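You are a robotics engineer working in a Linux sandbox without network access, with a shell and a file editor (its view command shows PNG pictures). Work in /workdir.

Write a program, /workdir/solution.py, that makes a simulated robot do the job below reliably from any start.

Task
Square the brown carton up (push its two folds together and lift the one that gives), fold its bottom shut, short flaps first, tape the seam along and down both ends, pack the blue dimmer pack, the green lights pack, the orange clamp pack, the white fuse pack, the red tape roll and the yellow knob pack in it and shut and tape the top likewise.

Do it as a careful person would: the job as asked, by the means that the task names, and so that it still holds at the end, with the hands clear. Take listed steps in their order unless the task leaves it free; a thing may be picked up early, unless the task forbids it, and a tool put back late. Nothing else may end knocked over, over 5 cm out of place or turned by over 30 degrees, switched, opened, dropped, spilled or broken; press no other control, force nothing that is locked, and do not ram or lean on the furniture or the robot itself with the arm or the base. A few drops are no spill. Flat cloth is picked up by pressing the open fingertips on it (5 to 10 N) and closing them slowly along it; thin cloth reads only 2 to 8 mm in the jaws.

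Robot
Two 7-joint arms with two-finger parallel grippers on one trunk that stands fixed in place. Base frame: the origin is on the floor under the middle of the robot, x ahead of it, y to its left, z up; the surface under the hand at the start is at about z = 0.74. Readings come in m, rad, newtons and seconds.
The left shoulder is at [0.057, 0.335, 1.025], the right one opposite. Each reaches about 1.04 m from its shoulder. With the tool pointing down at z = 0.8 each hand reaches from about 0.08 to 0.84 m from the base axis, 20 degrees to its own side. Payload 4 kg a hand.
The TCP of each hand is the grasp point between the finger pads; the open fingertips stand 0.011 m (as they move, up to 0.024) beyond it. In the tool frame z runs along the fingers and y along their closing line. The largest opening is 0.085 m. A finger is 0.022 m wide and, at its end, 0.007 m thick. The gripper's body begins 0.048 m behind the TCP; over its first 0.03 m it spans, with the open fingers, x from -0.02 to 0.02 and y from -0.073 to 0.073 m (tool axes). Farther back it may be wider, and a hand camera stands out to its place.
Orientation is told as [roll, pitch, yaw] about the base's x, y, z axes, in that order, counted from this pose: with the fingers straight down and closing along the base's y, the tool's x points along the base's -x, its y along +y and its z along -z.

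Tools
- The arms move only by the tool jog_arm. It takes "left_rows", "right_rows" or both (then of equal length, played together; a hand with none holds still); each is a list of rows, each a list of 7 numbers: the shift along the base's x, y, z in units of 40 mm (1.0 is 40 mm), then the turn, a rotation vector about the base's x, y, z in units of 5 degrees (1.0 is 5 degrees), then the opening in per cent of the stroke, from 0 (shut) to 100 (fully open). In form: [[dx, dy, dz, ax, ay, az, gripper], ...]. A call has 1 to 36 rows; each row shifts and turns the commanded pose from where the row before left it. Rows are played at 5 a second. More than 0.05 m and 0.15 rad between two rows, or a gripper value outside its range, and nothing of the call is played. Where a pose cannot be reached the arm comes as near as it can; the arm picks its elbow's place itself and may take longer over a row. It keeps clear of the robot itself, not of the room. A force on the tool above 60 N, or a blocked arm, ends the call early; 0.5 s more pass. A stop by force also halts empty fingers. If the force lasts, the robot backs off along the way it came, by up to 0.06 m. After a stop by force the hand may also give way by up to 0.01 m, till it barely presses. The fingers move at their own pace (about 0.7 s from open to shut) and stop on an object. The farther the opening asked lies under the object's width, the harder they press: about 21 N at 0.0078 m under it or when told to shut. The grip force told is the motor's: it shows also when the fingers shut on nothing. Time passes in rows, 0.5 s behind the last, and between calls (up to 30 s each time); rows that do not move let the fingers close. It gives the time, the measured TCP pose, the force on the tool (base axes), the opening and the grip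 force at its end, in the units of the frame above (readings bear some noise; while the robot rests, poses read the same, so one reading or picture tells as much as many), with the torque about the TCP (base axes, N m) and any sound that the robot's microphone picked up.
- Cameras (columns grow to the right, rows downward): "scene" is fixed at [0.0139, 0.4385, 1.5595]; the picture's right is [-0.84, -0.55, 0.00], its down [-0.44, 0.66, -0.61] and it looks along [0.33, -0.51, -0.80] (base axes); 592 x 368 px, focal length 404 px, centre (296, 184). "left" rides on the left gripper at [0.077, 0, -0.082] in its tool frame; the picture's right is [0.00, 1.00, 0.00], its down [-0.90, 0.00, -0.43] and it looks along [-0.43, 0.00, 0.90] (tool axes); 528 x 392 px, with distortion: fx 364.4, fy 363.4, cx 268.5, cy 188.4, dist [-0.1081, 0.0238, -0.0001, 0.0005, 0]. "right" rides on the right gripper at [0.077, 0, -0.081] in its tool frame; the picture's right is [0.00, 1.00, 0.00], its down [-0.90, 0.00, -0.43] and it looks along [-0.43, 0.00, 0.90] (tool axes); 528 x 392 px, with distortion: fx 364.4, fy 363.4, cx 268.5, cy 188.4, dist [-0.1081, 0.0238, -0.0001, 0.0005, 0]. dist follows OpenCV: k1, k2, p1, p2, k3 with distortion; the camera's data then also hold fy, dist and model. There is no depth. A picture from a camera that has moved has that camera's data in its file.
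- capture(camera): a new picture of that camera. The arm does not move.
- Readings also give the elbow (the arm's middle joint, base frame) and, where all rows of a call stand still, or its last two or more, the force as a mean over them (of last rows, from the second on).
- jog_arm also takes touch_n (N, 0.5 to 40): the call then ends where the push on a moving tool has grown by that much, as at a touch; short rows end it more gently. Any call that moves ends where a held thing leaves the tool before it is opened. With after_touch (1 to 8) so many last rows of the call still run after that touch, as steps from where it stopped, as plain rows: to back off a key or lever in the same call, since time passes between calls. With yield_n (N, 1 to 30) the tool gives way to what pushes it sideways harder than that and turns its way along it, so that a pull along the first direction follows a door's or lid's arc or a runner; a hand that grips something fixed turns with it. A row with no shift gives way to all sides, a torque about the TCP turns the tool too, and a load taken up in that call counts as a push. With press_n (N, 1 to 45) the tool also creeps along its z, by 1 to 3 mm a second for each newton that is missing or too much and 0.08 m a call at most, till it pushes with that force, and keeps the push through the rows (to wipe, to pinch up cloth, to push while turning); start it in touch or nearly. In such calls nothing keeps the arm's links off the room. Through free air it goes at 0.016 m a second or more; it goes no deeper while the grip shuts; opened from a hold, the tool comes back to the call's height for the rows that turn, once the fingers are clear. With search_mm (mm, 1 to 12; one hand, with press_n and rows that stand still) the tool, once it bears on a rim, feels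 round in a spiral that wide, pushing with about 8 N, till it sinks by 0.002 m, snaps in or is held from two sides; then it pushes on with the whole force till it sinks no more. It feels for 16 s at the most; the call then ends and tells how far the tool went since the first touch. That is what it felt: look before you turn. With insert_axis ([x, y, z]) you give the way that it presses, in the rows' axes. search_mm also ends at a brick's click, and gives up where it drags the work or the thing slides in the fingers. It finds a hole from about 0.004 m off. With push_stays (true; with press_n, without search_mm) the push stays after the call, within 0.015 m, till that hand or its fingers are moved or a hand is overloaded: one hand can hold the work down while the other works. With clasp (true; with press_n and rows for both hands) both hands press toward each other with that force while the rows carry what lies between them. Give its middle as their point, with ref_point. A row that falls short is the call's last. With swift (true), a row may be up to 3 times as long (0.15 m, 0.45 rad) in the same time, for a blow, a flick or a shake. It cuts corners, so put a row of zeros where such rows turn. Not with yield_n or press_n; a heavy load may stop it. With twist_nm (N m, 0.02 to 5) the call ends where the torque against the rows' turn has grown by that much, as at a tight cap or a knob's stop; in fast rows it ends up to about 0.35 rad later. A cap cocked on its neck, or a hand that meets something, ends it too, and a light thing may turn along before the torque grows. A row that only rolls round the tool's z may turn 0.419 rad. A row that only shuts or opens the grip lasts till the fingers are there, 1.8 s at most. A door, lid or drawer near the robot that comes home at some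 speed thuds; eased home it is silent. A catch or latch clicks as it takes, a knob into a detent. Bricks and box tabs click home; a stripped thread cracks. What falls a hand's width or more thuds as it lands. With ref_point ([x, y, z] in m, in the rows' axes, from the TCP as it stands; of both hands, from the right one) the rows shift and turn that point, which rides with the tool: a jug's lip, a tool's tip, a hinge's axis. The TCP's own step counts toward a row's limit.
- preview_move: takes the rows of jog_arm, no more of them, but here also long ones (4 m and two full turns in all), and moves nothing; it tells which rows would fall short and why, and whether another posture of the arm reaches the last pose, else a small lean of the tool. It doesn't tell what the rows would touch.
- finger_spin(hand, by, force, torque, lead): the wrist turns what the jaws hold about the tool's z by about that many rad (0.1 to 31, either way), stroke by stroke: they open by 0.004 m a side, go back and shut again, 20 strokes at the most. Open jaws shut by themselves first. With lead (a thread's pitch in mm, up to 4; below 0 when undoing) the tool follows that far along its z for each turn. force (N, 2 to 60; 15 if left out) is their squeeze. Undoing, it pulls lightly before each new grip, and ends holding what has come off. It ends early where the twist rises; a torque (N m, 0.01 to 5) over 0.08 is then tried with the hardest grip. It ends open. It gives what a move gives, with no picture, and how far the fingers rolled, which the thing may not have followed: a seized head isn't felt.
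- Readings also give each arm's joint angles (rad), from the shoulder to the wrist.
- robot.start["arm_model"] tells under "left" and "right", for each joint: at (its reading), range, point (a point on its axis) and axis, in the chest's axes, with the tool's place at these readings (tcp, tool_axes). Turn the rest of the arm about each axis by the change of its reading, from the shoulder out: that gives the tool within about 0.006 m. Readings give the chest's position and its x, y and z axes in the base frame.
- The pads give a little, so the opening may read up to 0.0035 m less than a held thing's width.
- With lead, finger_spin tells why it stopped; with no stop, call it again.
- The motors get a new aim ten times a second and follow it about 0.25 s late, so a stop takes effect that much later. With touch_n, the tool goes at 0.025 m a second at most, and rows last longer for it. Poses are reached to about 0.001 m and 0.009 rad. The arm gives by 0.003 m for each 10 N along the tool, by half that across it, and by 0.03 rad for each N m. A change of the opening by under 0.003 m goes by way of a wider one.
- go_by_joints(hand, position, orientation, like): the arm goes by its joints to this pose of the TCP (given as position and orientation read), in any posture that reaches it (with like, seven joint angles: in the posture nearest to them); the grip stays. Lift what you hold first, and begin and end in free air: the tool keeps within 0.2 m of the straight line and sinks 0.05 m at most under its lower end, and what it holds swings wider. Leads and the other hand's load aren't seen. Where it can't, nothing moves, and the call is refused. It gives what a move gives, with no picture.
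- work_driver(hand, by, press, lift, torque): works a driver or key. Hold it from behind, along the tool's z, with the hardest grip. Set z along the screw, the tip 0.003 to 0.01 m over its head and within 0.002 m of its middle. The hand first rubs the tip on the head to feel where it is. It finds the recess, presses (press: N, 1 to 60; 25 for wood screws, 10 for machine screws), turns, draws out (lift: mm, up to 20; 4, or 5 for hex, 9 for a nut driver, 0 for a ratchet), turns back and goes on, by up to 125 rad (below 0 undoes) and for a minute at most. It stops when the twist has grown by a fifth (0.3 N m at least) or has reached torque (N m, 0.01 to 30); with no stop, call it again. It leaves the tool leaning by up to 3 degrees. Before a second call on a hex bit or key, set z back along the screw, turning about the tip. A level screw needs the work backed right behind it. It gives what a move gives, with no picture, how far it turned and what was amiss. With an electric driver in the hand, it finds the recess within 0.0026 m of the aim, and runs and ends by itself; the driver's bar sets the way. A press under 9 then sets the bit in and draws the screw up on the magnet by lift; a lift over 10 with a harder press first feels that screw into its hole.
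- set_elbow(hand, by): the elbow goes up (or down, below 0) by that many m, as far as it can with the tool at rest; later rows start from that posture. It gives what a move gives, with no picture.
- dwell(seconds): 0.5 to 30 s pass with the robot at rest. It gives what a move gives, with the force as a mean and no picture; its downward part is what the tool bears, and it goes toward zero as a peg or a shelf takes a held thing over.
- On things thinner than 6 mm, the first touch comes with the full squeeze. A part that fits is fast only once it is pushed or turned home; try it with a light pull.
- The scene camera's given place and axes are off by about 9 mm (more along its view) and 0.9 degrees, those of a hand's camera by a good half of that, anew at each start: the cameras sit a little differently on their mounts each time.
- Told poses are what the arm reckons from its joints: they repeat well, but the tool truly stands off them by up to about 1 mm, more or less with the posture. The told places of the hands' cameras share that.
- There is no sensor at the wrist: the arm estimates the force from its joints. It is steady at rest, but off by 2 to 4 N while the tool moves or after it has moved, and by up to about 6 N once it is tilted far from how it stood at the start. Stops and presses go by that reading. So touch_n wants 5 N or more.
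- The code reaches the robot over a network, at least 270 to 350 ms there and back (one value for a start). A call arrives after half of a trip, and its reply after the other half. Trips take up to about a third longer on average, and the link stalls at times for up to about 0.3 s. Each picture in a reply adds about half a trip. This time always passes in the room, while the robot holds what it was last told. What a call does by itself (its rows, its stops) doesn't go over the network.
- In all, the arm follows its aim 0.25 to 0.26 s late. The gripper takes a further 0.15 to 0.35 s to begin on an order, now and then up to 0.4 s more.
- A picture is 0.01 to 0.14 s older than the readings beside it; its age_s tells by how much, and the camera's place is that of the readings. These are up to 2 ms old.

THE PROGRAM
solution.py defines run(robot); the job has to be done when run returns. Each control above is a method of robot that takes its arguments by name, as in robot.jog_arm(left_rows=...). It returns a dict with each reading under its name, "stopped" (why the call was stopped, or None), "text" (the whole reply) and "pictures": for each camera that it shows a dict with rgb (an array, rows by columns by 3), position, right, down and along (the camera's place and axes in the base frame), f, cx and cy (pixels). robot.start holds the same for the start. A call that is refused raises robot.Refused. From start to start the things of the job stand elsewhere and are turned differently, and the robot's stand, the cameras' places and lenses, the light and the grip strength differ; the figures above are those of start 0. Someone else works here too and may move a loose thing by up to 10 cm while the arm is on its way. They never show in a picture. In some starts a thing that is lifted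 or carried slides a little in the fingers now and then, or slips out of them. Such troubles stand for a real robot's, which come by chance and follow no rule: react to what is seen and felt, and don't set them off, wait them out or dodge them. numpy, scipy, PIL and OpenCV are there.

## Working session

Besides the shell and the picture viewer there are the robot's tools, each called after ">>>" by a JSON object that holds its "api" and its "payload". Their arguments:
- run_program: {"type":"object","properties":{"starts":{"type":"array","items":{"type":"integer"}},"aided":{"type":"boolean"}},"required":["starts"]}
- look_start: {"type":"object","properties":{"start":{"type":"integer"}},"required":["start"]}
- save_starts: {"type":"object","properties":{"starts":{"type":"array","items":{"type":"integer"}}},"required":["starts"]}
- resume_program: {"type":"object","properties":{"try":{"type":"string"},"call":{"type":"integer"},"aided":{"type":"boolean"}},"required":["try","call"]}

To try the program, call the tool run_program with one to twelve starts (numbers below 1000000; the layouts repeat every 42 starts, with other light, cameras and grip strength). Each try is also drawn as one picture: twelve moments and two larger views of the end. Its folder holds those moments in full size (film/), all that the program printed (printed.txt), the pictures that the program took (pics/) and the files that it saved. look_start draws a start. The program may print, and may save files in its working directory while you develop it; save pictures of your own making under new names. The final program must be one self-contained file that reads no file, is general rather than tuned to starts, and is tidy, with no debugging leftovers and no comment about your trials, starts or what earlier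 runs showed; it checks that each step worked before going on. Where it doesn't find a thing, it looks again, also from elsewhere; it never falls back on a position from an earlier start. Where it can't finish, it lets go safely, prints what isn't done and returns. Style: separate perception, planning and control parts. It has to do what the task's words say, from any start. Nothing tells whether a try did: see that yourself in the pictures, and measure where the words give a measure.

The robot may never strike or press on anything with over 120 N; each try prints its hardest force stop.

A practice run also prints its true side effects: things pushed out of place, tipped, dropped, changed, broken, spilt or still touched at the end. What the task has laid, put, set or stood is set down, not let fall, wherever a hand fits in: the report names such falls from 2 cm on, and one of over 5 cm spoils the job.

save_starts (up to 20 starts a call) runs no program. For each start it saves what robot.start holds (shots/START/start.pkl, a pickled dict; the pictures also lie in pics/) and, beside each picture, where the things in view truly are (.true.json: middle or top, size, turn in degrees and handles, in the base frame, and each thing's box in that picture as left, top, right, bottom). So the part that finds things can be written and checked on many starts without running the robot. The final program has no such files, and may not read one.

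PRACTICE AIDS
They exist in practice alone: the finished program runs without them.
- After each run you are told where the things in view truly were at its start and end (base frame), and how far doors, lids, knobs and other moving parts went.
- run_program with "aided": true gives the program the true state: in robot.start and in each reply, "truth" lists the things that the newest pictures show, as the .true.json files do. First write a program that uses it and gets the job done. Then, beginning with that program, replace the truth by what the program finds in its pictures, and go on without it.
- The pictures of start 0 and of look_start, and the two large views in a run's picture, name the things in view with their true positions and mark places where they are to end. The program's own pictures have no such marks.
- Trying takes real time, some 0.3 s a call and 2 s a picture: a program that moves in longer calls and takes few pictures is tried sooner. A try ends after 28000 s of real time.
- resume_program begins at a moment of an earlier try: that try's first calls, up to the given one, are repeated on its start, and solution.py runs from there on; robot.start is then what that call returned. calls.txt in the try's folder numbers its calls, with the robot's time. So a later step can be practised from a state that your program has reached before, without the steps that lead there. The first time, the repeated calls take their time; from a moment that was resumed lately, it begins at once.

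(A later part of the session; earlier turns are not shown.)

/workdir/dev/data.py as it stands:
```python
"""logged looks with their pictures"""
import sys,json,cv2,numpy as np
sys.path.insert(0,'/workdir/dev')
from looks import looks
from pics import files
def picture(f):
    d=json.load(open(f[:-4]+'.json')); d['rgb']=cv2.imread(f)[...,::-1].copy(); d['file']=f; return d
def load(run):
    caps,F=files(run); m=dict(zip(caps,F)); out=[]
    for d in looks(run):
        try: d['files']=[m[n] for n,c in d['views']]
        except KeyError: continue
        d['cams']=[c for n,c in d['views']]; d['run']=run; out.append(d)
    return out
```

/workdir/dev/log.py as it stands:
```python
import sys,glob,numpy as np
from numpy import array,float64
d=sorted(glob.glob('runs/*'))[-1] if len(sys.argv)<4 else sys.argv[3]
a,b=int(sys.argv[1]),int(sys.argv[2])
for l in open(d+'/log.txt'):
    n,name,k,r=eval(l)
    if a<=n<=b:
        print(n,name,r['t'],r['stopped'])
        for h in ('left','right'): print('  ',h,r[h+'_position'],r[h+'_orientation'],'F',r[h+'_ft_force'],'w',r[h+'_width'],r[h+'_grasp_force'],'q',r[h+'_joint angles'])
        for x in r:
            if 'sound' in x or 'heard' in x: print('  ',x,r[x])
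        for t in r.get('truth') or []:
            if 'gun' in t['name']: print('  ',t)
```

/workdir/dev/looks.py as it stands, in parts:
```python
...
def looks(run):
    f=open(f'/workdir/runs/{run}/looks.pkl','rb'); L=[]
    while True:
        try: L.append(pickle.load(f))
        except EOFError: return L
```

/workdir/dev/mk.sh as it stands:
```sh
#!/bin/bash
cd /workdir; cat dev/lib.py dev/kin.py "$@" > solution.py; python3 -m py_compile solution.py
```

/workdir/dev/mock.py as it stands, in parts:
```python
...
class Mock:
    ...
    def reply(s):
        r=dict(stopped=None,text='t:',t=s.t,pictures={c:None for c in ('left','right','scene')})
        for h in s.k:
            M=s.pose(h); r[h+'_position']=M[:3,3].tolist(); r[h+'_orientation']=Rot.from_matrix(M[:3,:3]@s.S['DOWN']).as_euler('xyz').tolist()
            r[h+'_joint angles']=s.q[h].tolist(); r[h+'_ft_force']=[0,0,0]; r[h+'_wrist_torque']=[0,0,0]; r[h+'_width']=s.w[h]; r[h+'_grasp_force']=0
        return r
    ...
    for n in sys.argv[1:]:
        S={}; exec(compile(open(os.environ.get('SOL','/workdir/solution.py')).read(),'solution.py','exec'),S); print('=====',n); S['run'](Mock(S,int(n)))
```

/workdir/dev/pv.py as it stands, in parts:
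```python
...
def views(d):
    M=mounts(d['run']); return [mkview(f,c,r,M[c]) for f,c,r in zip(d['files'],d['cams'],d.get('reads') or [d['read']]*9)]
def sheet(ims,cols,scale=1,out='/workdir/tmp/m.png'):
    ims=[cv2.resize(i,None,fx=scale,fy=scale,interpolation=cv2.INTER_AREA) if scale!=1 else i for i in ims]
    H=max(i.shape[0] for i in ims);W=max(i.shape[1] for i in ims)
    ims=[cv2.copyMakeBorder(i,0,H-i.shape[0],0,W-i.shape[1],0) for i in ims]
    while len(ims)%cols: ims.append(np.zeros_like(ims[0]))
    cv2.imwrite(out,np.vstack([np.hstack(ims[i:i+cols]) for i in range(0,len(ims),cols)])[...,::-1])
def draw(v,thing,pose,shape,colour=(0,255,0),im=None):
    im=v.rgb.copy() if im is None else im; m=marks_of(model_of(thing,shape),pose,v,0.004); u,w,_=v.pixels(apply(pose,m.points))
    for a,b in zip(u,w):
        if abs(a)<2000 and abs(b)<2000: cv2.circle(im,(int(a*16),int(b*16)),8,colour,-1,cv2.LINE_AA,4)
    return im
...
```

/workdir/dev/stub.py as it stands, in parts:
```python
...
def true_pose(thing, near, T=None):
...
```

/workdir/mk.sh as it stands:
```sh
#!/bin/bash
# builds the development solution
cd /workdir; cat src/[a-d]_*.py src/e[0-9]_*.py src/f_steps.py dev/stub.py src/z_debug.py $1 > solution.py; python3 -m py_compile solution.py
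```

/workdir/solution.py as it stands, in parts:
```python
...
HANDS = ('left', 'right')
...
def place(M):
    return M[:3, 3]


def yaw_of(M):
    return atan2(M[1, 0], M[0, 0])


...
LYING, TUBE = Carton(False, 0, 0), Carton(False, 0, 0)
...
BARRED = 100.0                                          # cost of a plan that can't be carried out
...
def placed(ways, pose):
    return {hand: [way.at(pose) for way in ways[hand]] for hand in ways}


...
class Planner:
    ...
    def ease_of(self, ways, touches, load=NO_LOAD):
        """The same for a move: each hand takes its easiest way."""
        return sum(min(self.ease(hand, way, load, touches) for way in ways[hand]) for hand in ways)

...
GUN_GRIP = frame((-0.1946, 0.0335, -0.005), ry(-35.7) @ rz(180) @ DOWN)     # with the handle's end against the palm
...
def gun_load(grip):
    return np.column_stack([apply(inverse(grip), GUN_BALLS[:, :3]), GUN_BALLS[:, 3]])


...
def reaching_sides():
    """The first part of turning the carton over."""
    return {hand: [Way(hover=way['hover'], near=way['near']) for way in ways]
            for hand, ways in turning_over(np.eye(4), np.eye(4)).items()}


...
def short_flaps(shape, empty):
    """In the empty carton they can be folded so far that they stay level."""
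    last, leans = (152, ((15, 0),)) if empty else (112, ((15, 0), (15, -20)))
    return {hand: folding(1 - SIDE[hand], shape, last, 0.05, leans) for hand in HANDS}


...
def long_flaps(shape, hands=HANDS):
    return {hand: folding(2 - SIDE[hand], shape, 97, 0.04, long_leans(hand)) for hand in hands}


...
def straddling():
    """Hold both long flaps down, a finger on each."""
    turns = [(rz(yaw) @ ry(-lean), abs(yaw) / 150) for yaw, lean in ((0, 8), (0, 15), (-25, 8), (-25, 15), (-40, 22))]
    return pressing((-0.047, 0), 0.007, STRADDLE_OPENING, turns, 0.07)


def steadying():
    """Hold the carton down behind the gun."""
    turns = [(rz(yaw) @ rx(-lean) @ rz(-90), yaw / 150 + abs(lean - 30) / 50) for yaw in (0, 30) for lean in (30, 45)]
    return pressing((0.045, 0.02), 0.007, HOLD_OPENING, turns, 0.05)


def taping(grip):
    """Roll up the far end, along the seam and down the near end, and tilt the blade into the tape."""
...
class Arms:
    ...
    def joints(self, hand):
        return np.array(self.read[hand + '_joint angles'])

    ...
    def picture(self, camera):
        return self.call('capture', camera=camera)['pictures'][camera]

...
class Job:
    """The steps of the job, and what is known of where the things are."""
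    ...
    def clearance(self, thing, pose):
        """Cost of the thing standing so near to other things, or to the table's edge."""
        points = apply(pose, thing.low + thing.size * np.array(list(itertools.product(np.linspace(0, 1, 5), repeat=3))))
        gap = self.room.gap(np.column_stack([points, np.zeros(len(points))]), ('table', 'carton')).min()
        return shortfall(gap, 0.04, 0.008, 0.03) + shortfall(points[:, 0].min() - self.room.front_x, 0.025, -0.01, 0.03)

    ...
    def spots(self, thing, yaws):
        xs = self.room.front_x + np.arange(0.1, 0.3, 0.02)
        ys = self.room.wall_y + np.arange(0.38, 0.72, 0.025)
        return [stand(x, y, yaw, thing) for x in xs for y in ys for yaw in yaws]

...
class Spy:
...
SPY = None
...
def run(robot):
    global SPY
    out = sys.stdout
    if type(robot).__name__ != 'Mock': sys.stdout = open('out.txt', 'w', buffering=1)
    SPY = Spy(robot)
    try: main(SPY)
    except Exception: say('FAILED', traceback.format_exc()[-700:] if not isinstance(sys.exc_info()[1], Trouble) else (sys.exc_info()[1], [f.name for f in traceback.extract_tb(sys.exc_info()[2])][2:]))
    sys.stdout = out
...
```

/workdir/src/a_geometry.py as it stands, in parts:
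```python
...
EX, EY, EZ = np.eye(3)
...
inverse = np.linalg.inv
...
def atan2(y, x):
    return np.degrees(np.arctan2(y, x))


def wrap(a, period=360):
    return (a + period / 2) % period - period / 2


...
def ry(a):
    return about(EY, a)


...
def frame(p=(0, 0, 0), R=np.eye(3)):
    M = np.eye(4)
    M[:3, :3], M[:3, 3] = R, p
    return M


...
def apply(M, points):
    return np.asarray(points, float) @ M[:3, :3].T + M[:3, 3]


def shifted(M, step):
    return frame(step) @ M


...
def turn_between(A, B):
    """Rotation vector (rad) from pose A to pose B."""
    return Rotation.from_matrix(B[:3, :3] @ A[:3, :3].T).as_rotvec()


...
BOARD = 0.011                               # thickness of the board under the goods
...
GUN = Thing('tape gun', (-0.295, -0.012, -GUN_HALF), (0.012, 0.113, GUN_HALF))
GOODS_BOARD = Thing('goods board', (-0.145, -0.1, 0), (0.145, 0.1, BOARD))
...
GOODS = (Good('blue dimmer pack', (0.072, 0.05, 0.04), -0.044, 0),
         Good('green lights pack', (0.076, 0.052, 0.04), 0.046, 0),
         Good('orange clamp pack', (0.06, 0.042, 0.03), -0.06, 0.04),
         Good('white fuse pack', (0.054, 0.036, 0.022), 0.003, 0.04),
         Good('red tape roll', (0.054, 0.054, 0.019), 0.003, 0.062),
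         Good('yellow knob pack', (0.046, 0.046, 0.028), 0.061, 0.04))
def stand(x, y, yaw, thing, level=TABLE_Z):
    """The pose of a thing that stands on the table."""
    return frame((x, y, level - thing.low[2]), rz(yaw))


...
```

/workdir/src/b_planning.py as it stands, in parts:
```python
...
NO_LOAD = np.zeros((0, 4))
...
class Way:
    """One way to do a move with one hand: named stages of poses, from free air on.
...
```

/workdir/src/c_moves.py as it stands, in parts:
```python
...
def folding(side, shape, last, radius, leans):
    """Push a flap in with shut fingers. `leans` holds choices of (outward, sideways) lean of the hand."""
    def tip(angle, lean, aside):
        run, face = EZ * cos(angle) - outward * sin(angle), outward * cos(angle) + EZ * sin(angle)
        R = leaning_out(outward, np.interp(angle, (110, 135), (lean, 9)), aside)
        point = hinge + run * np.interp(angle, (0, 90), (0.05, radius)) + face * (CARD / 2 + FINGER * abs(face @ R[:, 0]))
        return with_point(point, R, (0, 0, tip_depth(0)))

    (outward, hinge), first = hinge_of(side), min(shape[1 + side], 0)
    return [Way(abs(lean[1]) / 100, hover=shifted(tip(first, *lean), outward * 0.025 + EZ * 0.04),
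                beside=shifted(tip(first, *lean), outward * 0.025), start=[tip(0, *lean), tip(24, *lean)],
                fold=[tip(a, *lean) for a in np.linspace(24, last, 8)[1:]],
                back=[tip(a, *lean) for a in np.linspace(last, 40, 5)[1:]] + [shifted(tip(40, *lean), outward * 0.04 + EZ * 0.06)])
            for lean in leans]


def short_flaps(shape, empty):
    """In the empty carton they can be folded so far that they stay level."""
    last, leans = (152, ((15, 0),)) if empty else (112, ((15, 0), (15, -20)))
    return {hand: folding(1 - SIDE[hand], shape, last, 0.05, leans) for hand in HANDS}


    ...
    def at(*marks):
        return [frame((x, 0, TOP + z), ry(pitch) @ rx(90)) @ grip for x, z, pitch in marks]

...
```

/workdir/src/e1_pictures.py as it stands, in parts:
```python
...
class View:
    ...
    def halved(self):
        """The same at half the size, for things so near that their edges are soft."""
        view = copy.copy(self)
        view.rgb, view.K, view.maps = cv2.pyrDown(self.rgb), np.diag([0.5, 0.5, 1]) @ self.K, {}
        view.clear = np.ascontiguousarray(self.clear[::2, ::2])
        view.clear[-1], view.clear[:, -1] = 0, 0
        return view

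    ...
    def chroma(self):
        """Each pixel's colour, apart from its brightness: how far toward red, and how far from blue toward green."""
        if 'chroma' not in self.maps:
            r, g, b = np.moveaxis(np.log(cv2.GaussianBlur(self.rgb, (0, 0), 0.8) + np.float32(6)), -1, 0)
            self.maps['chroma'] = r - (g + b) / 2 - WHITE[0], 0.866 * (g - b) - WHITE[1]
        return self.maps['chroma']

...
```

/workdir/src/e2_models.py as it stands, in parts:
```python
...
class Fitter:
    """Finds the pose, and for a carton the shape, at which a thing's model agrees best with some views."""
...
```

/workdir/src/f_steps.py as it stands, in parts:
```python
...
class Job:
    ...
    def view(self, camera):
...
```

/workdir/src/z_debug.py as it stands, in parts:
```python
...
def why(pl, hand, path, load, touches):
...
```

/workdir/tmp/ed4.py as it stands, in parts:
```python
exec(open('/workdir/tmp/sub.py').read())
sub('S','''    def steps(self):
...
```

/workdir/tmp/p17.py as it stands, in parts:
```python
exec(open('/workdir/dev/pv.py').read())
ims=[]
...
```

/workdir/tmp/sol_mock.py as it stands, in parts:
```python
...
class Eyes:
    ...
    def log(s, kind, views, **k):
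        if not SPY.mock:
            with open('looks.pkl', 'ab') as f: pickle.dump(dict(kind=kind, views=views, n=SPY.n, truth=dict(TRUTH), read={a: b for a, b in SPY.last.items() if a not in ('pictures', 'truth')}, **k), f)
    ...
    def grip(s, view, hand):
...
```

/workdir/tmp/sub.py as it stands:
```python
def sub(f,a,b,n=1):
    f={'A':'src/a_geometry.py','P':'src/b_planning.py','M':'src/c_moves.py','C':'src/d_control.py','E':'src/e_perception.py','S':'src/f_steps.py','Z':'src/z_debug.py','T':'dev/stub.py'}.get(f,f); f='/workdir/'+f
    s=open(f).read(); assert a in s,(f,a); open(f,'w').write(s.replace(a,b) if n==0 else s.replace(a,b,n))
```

```bash
cd /workdir; tail -n 12 runs/052_start54/out.txt | cut -c1-150; cat > dev/ck.py <<'EOF'
"""job as it stood at a checkpoint, on the mock"""
import sys,pickle,os,numpy as np
sys.path.insert(0,'/workdir/dev'); from mock import Mock
exec(compile(open('/workdir/solution.py').read(),'solution.py','exec'))
def job_at(run,i):
    global SPY
    n=int(run.split('start')[1]); m=Mock(globals(),n); d=pickle.load(open(f'/workdir/runs/{run}/ck_{i}.pkl','rb'))
    for l in open(f'/workdir/runs/{run}/log.txt'):
        k,_,_,r=eval(l,dict(array=np.array,np=np))
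        if k<=d['n']: last=r
    for h in HANDS: m.q[h]=np.array(last[h+'_joint angles']); m.cmd[h]=m.pose(h)
    m.start.update({k:v for k,v in m.reply().items() if k!='pictures'}); SPY=Spy(m); job=Job(SPY)
    job.room.__dict__.update(d['room']); job.poses=d['poses']; job.carton=globals()[d['carton']]; job.shape=d['shape']; SPY.known=set(job.poses); return job
EOF
cat > tmp/t7.py <<'EOF'
exec(open('/workdir/dev/ck.py').read())
self=job_at('052_start54',2); print(self.shape, self.room.front_x); thing=TUBE
tape, load = taping(GUN_GRIP), gun_load(GUN_GRIP)
moves = [short_flaps(self.shape, thing is TUBE), straddling(), steadying(), long_flaps(self.shape), reaching_sides()]
R=[]
for pose in self.spots(thing, range(0, 71, 5)):
    c=self.clearance(thing,pose)
    if c>=BARRED: continue
    t=self.planner.ease_of(placed(tape, pose), ('carton', 'tape gun'), load)
    if t<BARRED: R.append([*place(pose)[:2],yaw_of(pose),c,t]+[self.planner.ease_of(placed(m, pose), ('carton',)) for m in moves])
R.sort(key=lambda r:sum(r[3:])); print(len(R)); print(np.array(R[:12]).round(2))
EOF
cd tmp/w; python3 ../t7.py
```

```text
[29 73s] find FLAT l [ 0.5   -0.144] 1 off 4 e0.41 c0.96 s0.94 err [ 0.1 -1.2  0.  -0. ] 
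[29 73s]   spot lay_ready 0.0s [ 0.5   -0.144] 1 0.0 [0. 0.]
[32 82s] moved FLAT 5 e0.40 c1.18 s0.75 true [ 0.2 -1.2  0.  -0. ]
[33 86s] down L F[-2.  1.  3.] e[1. 0. 1.] w60.5 R F[ 0.  0. -0.] e[-1.  0.  0.] w85.1
[34 88s] push L F[-5. 34. 13.] e[ 3. 22.  2.] w53.7 R F[  0. -31.   0.] e[  3. -23.   1.] w85.6
  [35] TEXT ['stopped in row 10 (left hand): the held thing left the tool; the commanded pose is now the measured one']
[36 92s] open L F[-1. 14.  3.] e[2. 7. 1.] w60.1 R F[  2. -11.   2.] e[ 2. -6.  1.] w85.6
[36 92s] push 12.20772443902928
[40 109s] find LYING l [ 0.506 -0.274] 90 off 21 e0.42 c0.99 s0.78 [0 0 0 0 4] err [-0.9 -6.7  0.  -0.2] 
[42 113s] find LYING l [ 0.506 -0.274] 90 off 1 e0.38 c1.04 s0.79 [ 0  0 -1  0  1] err [-0.1 -6.7  0.  -0.2] 
[42 113s] STEP 2 stand it bottom up call 42 cpu 29 real 155
[42 113s] FAILED (Trouble('there is no room on the table that the arms reach'), ['stand_up', 'station', '_spy_easiest', 'easiest'])
[ 0.   0.  -1.2  0.   1.2] 0.3480000000000002
112
[[  0.51  -0.19  15.     0.     0.56 100.     0.     0.     0.     0.  ]
 [  0.51  -0.14  20.     0.     0.63 100.     0.     0.     0.     0.  ]
 [  0.49  -0.24  10.     0.     0.51 100.     0.17   0.     0.     0.  ]
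 [  0.51  -0.24  10.     0.     0.51 100.     0.17   0.     0.     0.  ]
 [  0.51  -0.17  20.     0.     0.69 100.     0.     0.     0.     0.  ]
 [  0.53  -0.22  10.     0.     0.55 100.     0.17   0.     0.     0.  ]
 [  0.51  -0.22  15.     0.     0.55 100.     0.17   0.     0.     0.  ]
 [  0.49  -0.32   0.     0.     0.51 100.     0.27   0.     0.     0.  ]
 [  0.49  -0.32   5.     0.     0.51 100.     0.27   0.     0.     0.  ]
 [  0.49  -0.29   5.     0.     0.51 100.     0.27   0.     0.     0.  ]
 [  0.49  -0.29  10.     0.     0.51 100.     0.27   0.     0.     0.  ]
 [  0.49  -0.27  10.     0.     0.51 100.     0.27   0.     0.     0.  ]]
```

```bash
cd /workdir; cat >> tmp/t7.py <<'EOF'
for r in R[:12:3]:
    pose=stand(*r[:3],thing); W=placed(moves[0],pose); print(r[:3])
    for h in W:
        for w in W[h]: print('  ',why(self.planner,h,w.path,NO_LOAD,('carton',)))
EOF
cd tmp/w; python3 ../t7.py | tail -12
```

```text
[np.float64(0.5080000000000002), np.float64(-0.19199999999999962), np.float64(15.000000000000002)]
   left span 0.77-0.87 no posture
   right span 0.36-0.41 cost 0.0 arm 0.084 hand 0.137@(10, 9) own 0.098 margin 0.30@(16, 5) jump 0.10 miss 0.006 n 38/17
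[np.float64(0.5080000000000002), np.float64(-0.24199999999999966), np.float64(9.999999999999998)]
   left span 0.81-0.91 no posture
   right span 0.35-0.40 cost 0.0 arm 0.082 hand 0.137@(10, 9) own 0.101 margin 0.30@(1, 3) jump 0.10 miss 0.006 n 38/17
[np.float64(0.5080000000000002), np.float64(-0.21699999999999964), np.float64(15.000000000000002)]
   left span 0.79-0.88 no posture
   right span 0.35-0.41 cost 0.0 arm 0.068 hand 0.137@(10, 9) own 0.106 margin 0.31@(1, 3) jump 0.10 miss 0.006 n 36/17
[np.float64(0.4880000000000002), np.float64(-0.2919999999999997), np.float64(5.0)]
   left span 0.84-0.94 no posture
   right span 0.33-0.39 cost 0.0 arm 0.089 hand 0.131@(1, 5) own 0.106 margin 0.29@(1, 3) jump 0.16 miss 0.005 n 39/17
```

```bash
cd /workdir; cat > tmp/ed5.py <<'EOF'
exec(open('/workdir/tmp/sub.py').read())
sub('M','''(lean, 9)), aside)''','''(lean, min(lean, 9))), aside)''')
sub('M','''    return [Way(abs(lean[1]) / 100, hover=shifted(tip(first''','''    return [Way(abs(lean[1]) / 100 + 0.4 * (lean[0] < 10), hover=shifted(tip(first''')
sub('M','''(152, ((15, 0),)) if empty else (112, ((15, 0), (15, -20)))''','''(152, ((15, 0), (2, 0))) if empty else (112, ((15, 0), (15, -20), (2, 0), (2, -20)))''')
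EOF
python3 tmp/ed5.py; ./mk.sh; cd tmp/w; python3 ../t7.py | head -14
```

```text
[ 0.   0.  -1.2  0.   1.2] 0.3480000000000002
112
[[  0.47  -0.09  30.     2.02   0.51   1.12   0.     0.     0.     0.  ]
 [  0.47  -0.12  30.     1.19   0.52   1.99   0.     0.     0.     0.  ]
 [  0.47  -0.12  35.     1.36   1.11   1.36   0.     0.     0.     0.  ]
 [  0.51  -0.19  15.     0.     0.56 100.     0.     0.     0.     0.  ]
 [  0.51  -0.14  20.     0.     0.63 100.     0.     0.     0.     0.  ]
 [  0.49  -0.24  10.     0.     0.51 100.     0.17   0.     0.     0.  ]
 [  0.51  -0.24  10.     0.     0.51 100.     0.17   0.     0.     0.  ]
 [  0.51  -0.17  20.     0.     0.69 100.     0.     0.     0.     0.  ]
 [  0.53  -0.22  10.     0.     0.55 100.     0.17   0.     0.     0.  ]
 [  0.51  -0.22  15.     0.     0.55 100.     0.17   0.     0.     0.  ]
 [  0.49  -0.32   0.     0.     0.51 100.     0.27   0.     0.     0.  ]
 [  0.49  -0.32   5.     0.     0.51 100.     0.27   0.     0.     0.  ]]
```

```bash
cd /workdir; cat > tmp/g0.py <<'EOF'
exec(open('/workdir/dev/pv.py').read())
def true_grip(d):
    T=d['tool']; G = T @ inverse(GUN_GRIP); g = d['truth']['blue tape gun']; c = apply(inverse(G), g['centre']); h = apply(inverse(G), g['handles'][0])
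    a = atan2(h[2] - c[2], c[0] - h[0]); m = (c + h) / 2; return inverse(frame([m[0], 0, m[2]], ry(a)) @ frame([0.1885, 0, 0])) @ GUN_GRIP
def gun_looks():
    out=[]
    for f in sorted(glob.glob('/workdir/runs/05*/looks.pkl')):
        run=f.split('/')[-2]
        if run[:3] in ('051','053'): continue
        try: L=load(run)
        except Exception as e: continue
        out+=[d for d in L if d['kind']=='grip' and d['thing']=='GUN' and d['truth']['blue tape gun']['at']==d['n']]
    return out
EOF
cat > tmp/g1.py <<'EOF'
exec(open('/workdir/tmp/g0.py').read())
D=gun_looks(); print(len(D)); ims=[]
for d in [D[i] for i in (0,4,9,21)]:
    v=views(d)[0]; T=true_grip(d); print(d['run'],d['n'],(place(T)-place(GUN_GRIP))*1000,np.degrees(turn_between(GUN_GRIP,T)[1]), d['truth']['blue tape gun'])
    ims.append(draw(v,GUN,d['tool']@inverse(T),()))
sheet(ims,2,1.2)
EOF
python3 tmp/g1.py
```

```text
40
050_start19 97 [-0.155  0.     0.249] -1.559294709457428 {'name': 'blue tape gun', 'centre': [0.454, -0.523, 0.979], 'size': [0.307, 0.125, 0.058], 'yaw': 1.0, 'tilt': 23, 'foot_top_z': [0.893, 1.066], 'handles': [[0.368, -0.541, 1.016]], 'at': 97}
052_start52 139 [-0.182  0.     1.359] -5.404882435838393 {'name': 'blue tape gun', 'centre': [0.459, -0.563, 0.973], 'size': [0.307, 0.125, 0.058], 'yaw': -4.0, 'tilt': 27, 'foot_top_z': [0.877, 1.069], 'handles': [[0.375, -0.575, 1.016]], 'at': 139}
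052_start53 111 [-0.822  0.    -0.906] 0.7295482681715366 {'name': 'blue tape gun', 'centre': [0.498, -0.118, 1.143], 'size': [0.307, 0.125, 0.058], 'yaw': 41.0, 'tilt': 90, 'foot_top_z': [0.977, 1.308], 'handles': [[0.459, -0.151, 1.223]], 'at': 111}
052_start55 280 [-0.307  0.    -1.28 ] -0.7022683348800202 {'name': 'blue tape gun', 'centre': [0.412, -0.028, 1.075], 'size': [0.307, 0.125, 0.058], 'yaw': 67.0, 'tilt': 91, 'foot_top_z': [0.909, 1.241], 'handles': [[0.392, -0.075, 1.155]], 'at': 280}
```

View /workdir/tmp/m.png

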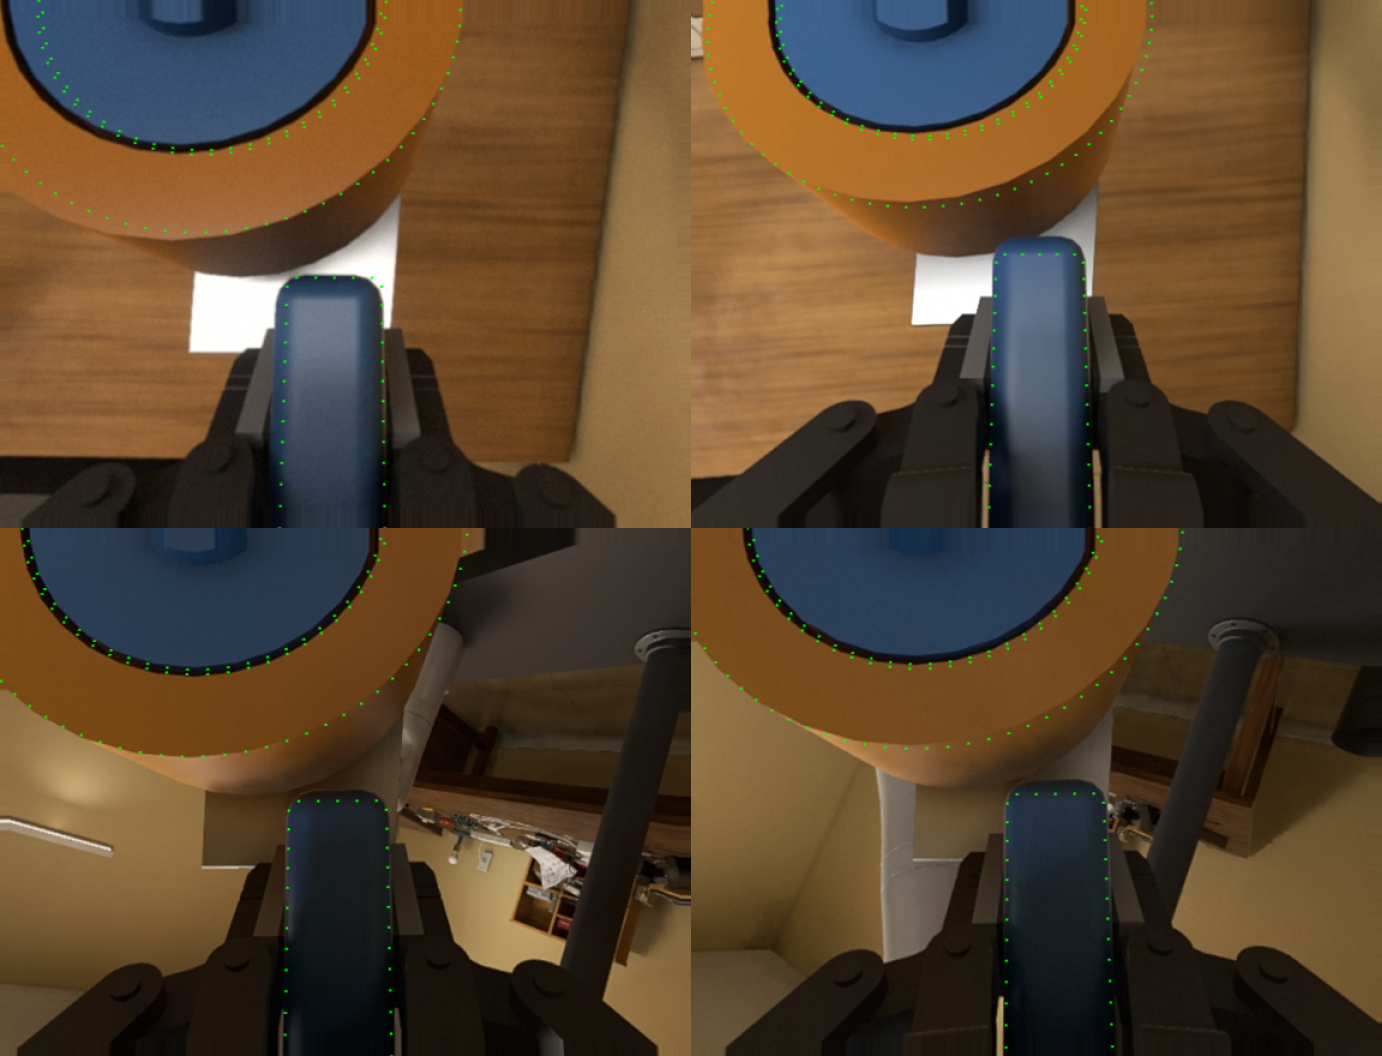

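```bash
cd /workdir; cat > tmp/g2.py <<'EOF'
exec(open('/workdir/tmp/g0.py').read())
def gun_in_hand(view, tool, grip, freedoms):
    fitter, slip = Fitter(GUN, [view.halved()], spacing=0.003), np.zeros(4)
    fitter.colour_weight=CW
    def grips(slips):
        poses = np.tile(grip, (len(slips), 1, 1))
        poses[:, :3, :3] = Rotation.from_rotvec(np.radians(2 * slips[:, 3:]) * EY).as_matrix() @ grip[:3, :3]
        poses[:, :3, 3] += 0.002 * slips[:, :3]
        return poses
    marks=fitter.marks(tool @ inverse(grip), ())
    for step, count in ((0.7, 8), (0.25, 4), (0.08, 4)):
        grid = np.arange(-count, count + 1) * step
        slips = slip + np.array(list(itertools.product(*(grid if free else (0,) for free in freedoms))))
        scores=fitter.scores(marks, tool @ inverse(grips(slips)), 0.0012 * step); slip=slips[scores.argmax()]
    return grips(slip[None])[0], scores.max()
D=gun_looks(); CW=0.25; E=[]
def show(A,B): return np.r_[(place(B)-place(A))*1000,np.degrees(turn_between(A,B)[1])]
for i,d in enumerate(D):
    v=views(d)[0]; T=true_grip(d)
    if i%4==0:
        T0=T; ref,s=gun_in_hand(v,d['tool'],T0,(1,1,1,0)); print(d['run'],'ref',show(T0,ref).round(1),'%.2f'%s)
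    else:
        G,s=gun_in_hand(v,d['tool'],ref,(1,0,0,1)); G2,s2=gun_in_hand(v,d['tool'],ref,(1,0,1,1)); t=show(T0,T); e=show(ref,G); e2=show(ref,G2)
        lat=lambda e:e[2]-3.4*-e[3]*-1
        print('    true',t.round(1),'est',e.round(1),'%.2f'%s,'3dof',e2.round(1),'%.2f'%s2); E.append([*(e-t),*(e2-t)])
print(np.std(E,0),np.mean(E,0))
EOF
time python3 tmp/g2.py
```

```text
050_start19 ref [ 2.6 -2.4 -4.8  0. ] 0.19
    true [-0.4  0.  -1.1  0.4] est [-0.5  0.   0.  -0.4] 0.16 3dof [ 5.5  0.  -8.2 -8.5] 0.16
    true [0.7 0.  0.1 2.7] est [-2.6  0.   0.   9.3] 0.12 3dof [-4.5  0.   5.  13.2] 0.13
    true [-0.3  0.  -0.4  4.1] est [-0.2  0.   0.   0.5] 0.14 3dof [-2.6  0.   4.7  4.4] 0.14
052_start52 ref [-3.  -3.9  3.5  0. ] 0.24
    true [-0.9 -0.  -0.4  0.2] est [-0.2  0.   0.   2. ] 0.21 3dof [ 4.1  0.  -7.5 -5.2] 0.21
    true [0.  0.  1.5 1.9] est [1.1 0.  0.  2.1] 0.19 3dof [0.6 0.  0.6 1.2] 0.18
    true [-2.4  0.   0.4  3.1] est [-2.2  0.   0.  -1.8] 0.15 3dof [-4.4  0.   6.2  2.2] 0.15
052_start53 ref [-0.9 -2.   2.1  0. ] 0.20
    true [ 0.   0.  -1.   0.4] est [ 0.5  0.   0.  -0.4] 0.18 3dof [ 3.8  0.  -6.4 -5.9] 0.17
    true [ 0.9 -0.  -0.4  0.2] est [0.3 0.  0.  1.6] 0.14 3dof [-3.3  0.  10.  11.8] 0.15
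    true [ 0.3  0.  -1.2  1. ] est [ 0.4  0.   0.  -1.9] 0.17 3dof [-1.6  0.   4.2  1.7] 0.17
052_start53 ref [-1.2 -1.8  1.3  0. ] 0.21
    true [-0.5  0.  -0.4  0.1] est [ 0.6  0.   0.  -1.9] 0.18 3dof [ 2.6  0.  -3.5 -5.8] 0.18
    true [-0.7  0.  -0.5  0.1] est [0.  0.  0.  0.6] 0.16 3dof [-3.1  0.   8.7  7.3] 0.17
    true [-0.6  0.  -0.6  1.2] est [-0.2  0.   0.  -2.8] 0.17 3dof [-2.8  0.   7.2  3.1] 0.17
052_start55 ref [-2.3 -0.7  1.   0. ] 0.21
    true [-0.3  0.  -0.4 -0.4] est [0.3 0.  0.  1.2] 0.18 3dof [ 5.7  0.  -9.  -7.2] 0.18
    true [-0.1  0.  -0.8  0. ] est [-0.7  0.   0.   2.6] 0.15 3dof [-3.   0.   7.1  7.7] 0.16
    true [-0.2 -0.  -1.4  0.2] est [0.  0.  0.  1.3] 0.18 3dof [-0.5  0.   1.1  2. ] 0.19
052_start55 ref [-2.3 -1.2  1.6  0. ] 0.20
    true [-0.5  0.  -1.4 -0.6] est [-0.2  0.   0.   1.4] 0.20 3dof [-3.   0.   6.7  8. ] 0.20
    true [ 0.2  0.  -0.3 -0.1] est [-0.3  0.   0.   2.3] 0.18 3dof [-2.8  0.   7.3  8.2] 0.18
    true [ 0.   0.  -1.1  0.2] est [ 0.  0.  0. -0.] 0.17 3dof [-2.6  0.   6.2  5.9] 0.17
052_start56 ref [-0.7 -1.2  0.3  0. ] 0.21
    true [-1.   0.  -0.8  0. ] est [ 0.   0.   0.  -0.6] 0.19 3dof [ 3.   0.  -5.  -5.4] 0.20
    true [-0.1  0.  -0.6 -0.1] est [-1.   0.   0.   1.2] 0.13 3dof [-4.2  0.   8.1 10.1] 0.14
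    true [-0.8  0.  -1.3  1. ] est [-0.2  0.   0.  -2.9] 0.17 3dof [-1.2  0.   2.  -0.3] 0.17
052_start56 ref [-0.6 -2.6  1.6  0. ] 0.21
    true [-0.9  0.  -1.  -0.6] est [-0.5  0.   0.  -1.1] 0.18 3dof [ 2.   0.  -4.3 -5.3] 0.18
    true [ 0.4  0.  -0.6 -0.1] est [ 0.   0.   0.  -1.3] 0.15 3dof [-3.9  0.   9.   8.3] 0.16
    true [-0.2  0.  -1.4  0.6] est [-0.7  0.   0.  -2.1] 0.16 3dof [-3.   0.   6.6  3.4] 0.16
052_start57 ref [-1.8 -1.6 -1.2  0. ] 0.15
    true [ 0.3 -0.  -0.8  0.2] est [0.5 0.  0.  1.1] 0.14 3dof [ 0.8  0.  -0.7  0.6] 0.14
    true [-0.2 -0.   0.3 -0.2] est [0.  0.  0.  2.1] 0.11 3dof [-4.7  0.  11.2 13. ] 0.12
    true [-0.4 -0.  -0.3  1.9] est [-0.7  0.   0.  -1.4] 0.10 3dof [-4.2  0.   8.7  7.1] 0.12
052_start57 ref [-0.6  0.2 -3.2  0. ] 0.16
    true [ 0.9  0.  -0.6 -0. ] est [0.3 0.  0.  2. ] 0.14 3dof [-3.1  0.   6.1  8.6] 0.14
    true [ 0.5  0.  -0.6  0.2] est [-0.2  0.   0.   2.5] 0.11 3dof [-3.3  0.   5.9  7.6] 0.12
    true [ 0.3  0.  -0.9  1.9] est [ 0.2  0.   0.  -0.8] 0.13 3dof [-3.3  0.   7.   6.2] 0.14
[0.801 0.    0.597 2.549 3.326 0.    5.843 6.193] [-0.004 -0.     0.594 -0.165 -1.037 -0.     3.761  2.624]
real	0m16.519s
user	0m21.866s
sys	0m0.549s
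```

```bash
cd /workdir; python3 dev/log.py 237 238 runs/052_start56 | grep -v "  right" | cut -c1-150; python3 - <<'EOF'
import numpy as np,pickle
exec(open('/workdir/dev/pv.py').read())
for l in open('/workdir/runs/052_start56/log.txt'):
    n,name,k,r=eval(l,dict(array=np.array,np=np))
    if n==238: print(np.array(k['left_rows'])[:10].round(2))
for d in load('052_start56'):
    if 233<=d['n']<=243 and 'white fuse pack' in d['truth']: print(d['n'],d['truth']['white fuse pack'])
for run in ('052_start52','052_start53','052_start54','052_start55','052_start56','052_start57','051_start45','050_start26'):
    d=[d for d in load(run) if d['kind']=='find' and d['thing']=='GOODS_BOARD'][0]; V=views(d); out=[]
    for th,z in ((GOODS_BOARD,BOARD),(GOODS[0],0.02)):
        T=true_pose(th,None,d['truth']); P=apply(T,[(x,y,z) for x in np.linspace(-.9,.9,15)*th.high[0] for y in np.linspace(-.9,.9,11)*th.high[1]])
        for v in V[:4:2]:
            c=v.at(v.clear,P)>0; x,y=(v.at(a,P)[c] for a in v.chroma()); m=np.abs(wrap(atan2(y,x)-208))<30
            if m.sum()>10: out.append('h%.0f s%.2f-%.2f'%(np.median(atan2(y,x)[m])%360,*np.percentile(np.hypot(x,y)[m],(30,85))))
        out.append('|')
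    print(run,*out)
EOF
```

```text
237 jog_arm 671.1 None
   left [0.3896, 0.0334, 0.7808] [0.007, 0.217, -1.524] F [-0.6, 1.3, 2.3] w 0.0359 44.2 q [0.77, 0.775, -0.094, 1.686, 0.272, 0.869, -2.656]
238 jog_arm 673.5 stopped in row 8 (left hand): the held thing left the tool; the commanded pose is now the measured one
   left [0.3956, -0.0233, 0.9756] [-0.002, 0.204, -1.709] F [-2.9, -1.1, -0.9] w 0.0 34.2 q [0.805, 0.59, -0.168, 1.304, 0.234, 1.412, -2.44]
[[ 0.    0.    0.58  0.    0.    0.    0.  ]
 [ 0.    0.    0.58  0.    0.    0.    0.  ]
 [ 0.    0.    0.58  0.    0.    0.    0.  ]
 [ 0.04 -0.28  1.02  0.   -0.   -0.43  0.  ]
 [ 0.04 -0.28  1.02  0.   -0.   -0.43  0.  ]
 [ 0.04 -0.28  1.02 -0.   -0.   -0.43  0.  ]
 [ 0.13 -0.95  0.    0.   -0.   -1.46  0.  ]
 [ 0.13 -0.95  0.    0.    0.   -1.46  0.  ]
 [ 0.13 -0.95  0.   -0.   -0.   -1.46  0.  ]
 [ 0.13 -0.95  0.   -0.   -0.   -1.46  0.  ]]
233 {'name': 'white fuse pack', 'centre': [0.39, 0.036, 0.762], 'size': [0.054, 0.036, 0.022], 'yaw': -86.0, 'tilt': 0, 'foot_top_z': [0.751, 0.773], 'at': 233}
235 {'name': 'white fuse pack', 'centre': [0.39, 0.036, 0.762], 'size': [0.054, 0.036, 0.022], 'yaw': -86.0, 'tilt': 0, 'foot_top_z': [0.751, 0.773], 'at': 235}
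241 {'name': 'white fuse pack', 'centre': [0.389, 0.036, 0.762], 'size': [0.054, 0.036, 0.022], 'yaw': -87.0, 'tilt': 0, 'foot_top_z': [0.751, 0.773], 'at': 241}
052_start52 h206 s0.42-0.45 h206 s0.41-0.46 | h212 s0.33-0.66 |
052_start53 h204 s0.47-0.51 h204 s0.47-0.52 | h210 s0.49-0.84 |
052_start54 h207 s0.45-0.47 h206 s0.46-0.51 | h212 s0.44-0.78 |
052_start55 h206 s0.40-0.45 h206 s0.41-0.46 | h212 s0.21-0.27 h216 s0.22-0.40 |
052_start56 h205 s0.44-0.48 h205 s0.44-0.48 | h211 s0.43-0.74 |
052_start57 h206 s0.36-0.39 h206 s0.36-0.41 | h213 s0.36-0.70 |
051_start45 h205 s0.52-0.53 h206 s0.51-0.55 | |Traceback (most recent call last):
  File "<stdin>", line 9, in <module>
IndexError: list index out of range
```

```bash
cd /workdir; ls; wc -l src/* dev/*.py; cat mk.sh; cat dry.sh; cat dryall.sh; cat dig.sh
```

```text
__pycache__
ck
dev
dig.sh
dry.sh
dryall.sh
mk.sh
old
pics
runs
shots
show.sh
solution.py
src
start0
tmp
   225 src/a_geometry.py
   391 src/b_planning.py
   309 src/c_moves.py
   181 src/d_control.py
   149 src/e1_pictures.py
   244 src/e2_models.py
   100 src/e3_seeing.py
   513 src/f_steps.py
    96 src/z_debug.py
     3 dev/base.py
    24 dev/cam.py
    13 dev/ck.py
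    14 dev/data.py
    19 dev/e1.py
    40 dev/e2.py
    49 dev/e3.py
    43 dev/e4.py
    21 dev/e5.py
    12 dev/gun.py
   106 dev/kin.py
    16 dev/layouts.py
    97 dev/lib.py
    13 dev/log.py
     6 dev/looks.py
    42 dev/mock.py
     9 dev/off.py
    44 dev/off2.py
    12 dev/pics.py
    47 dev/pv.py
   110 dev/stub.py
    43 dev/x0.py
    13 dev/x1.py
    24 dev/x10.py
    43 dev/x11.py
    43 dev/x12.py
    45 dev/x13.py
    30 dev/x14.py
    31 dev/x15.py
    21 dev/x2.py
    19 dev/x3.py
    29 dev/x4.py
    42 dev/x5.py
    22 dev/x6.py
    11 dev/x7.py
    38 dev/x8.py
    35 dev/x9.py
  3437 total
#!/bin/bash
# builds the development solution
cd /workdir; cat src/[a-d]_*.py src/e[0-9]_*.py src/f_steps.py dev/stub.py src/z_debug.py $1 > solution.py; python3 -m py_compile solution.py
#!/bin/bash
cd /workdir/tmp/w; OMP_NUM_THREADS=1 OPENBLAS_NUM_THREADS=1 python3 -u ../../dev/mock.py "$@" | cut -c1-${W:-200} | grep -v "\] lag\|\] push\|\] 0$\|\] \[\]"
#!/bin/bash
cd /workdir; cp solution.py tmp/sol_mock.py; mkdir -p tmp/dry; L=${@:-$(seq 0 41)}
for n in $L; do echo $n; done | SOL=/workdir/tmp/sol_mock.py nice xargs -P 2 -I{} sh -c './dry.sh {} > tmp/dry/{}.txt 2>&1'
#!/bin/bash
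# digest of runs: ./dig.sh 052 [pattern]
for d in /workdir/runs/$1*; do echo "== $(basename $d)"; grep -E "TROUBLE|FAILED|NOT FOUND|moved|TEXT|REFUSED|DONE|STEP 14|cost 100${2:+|$2}" $d/out.txt | cut -c1-${W:-190}; done
```

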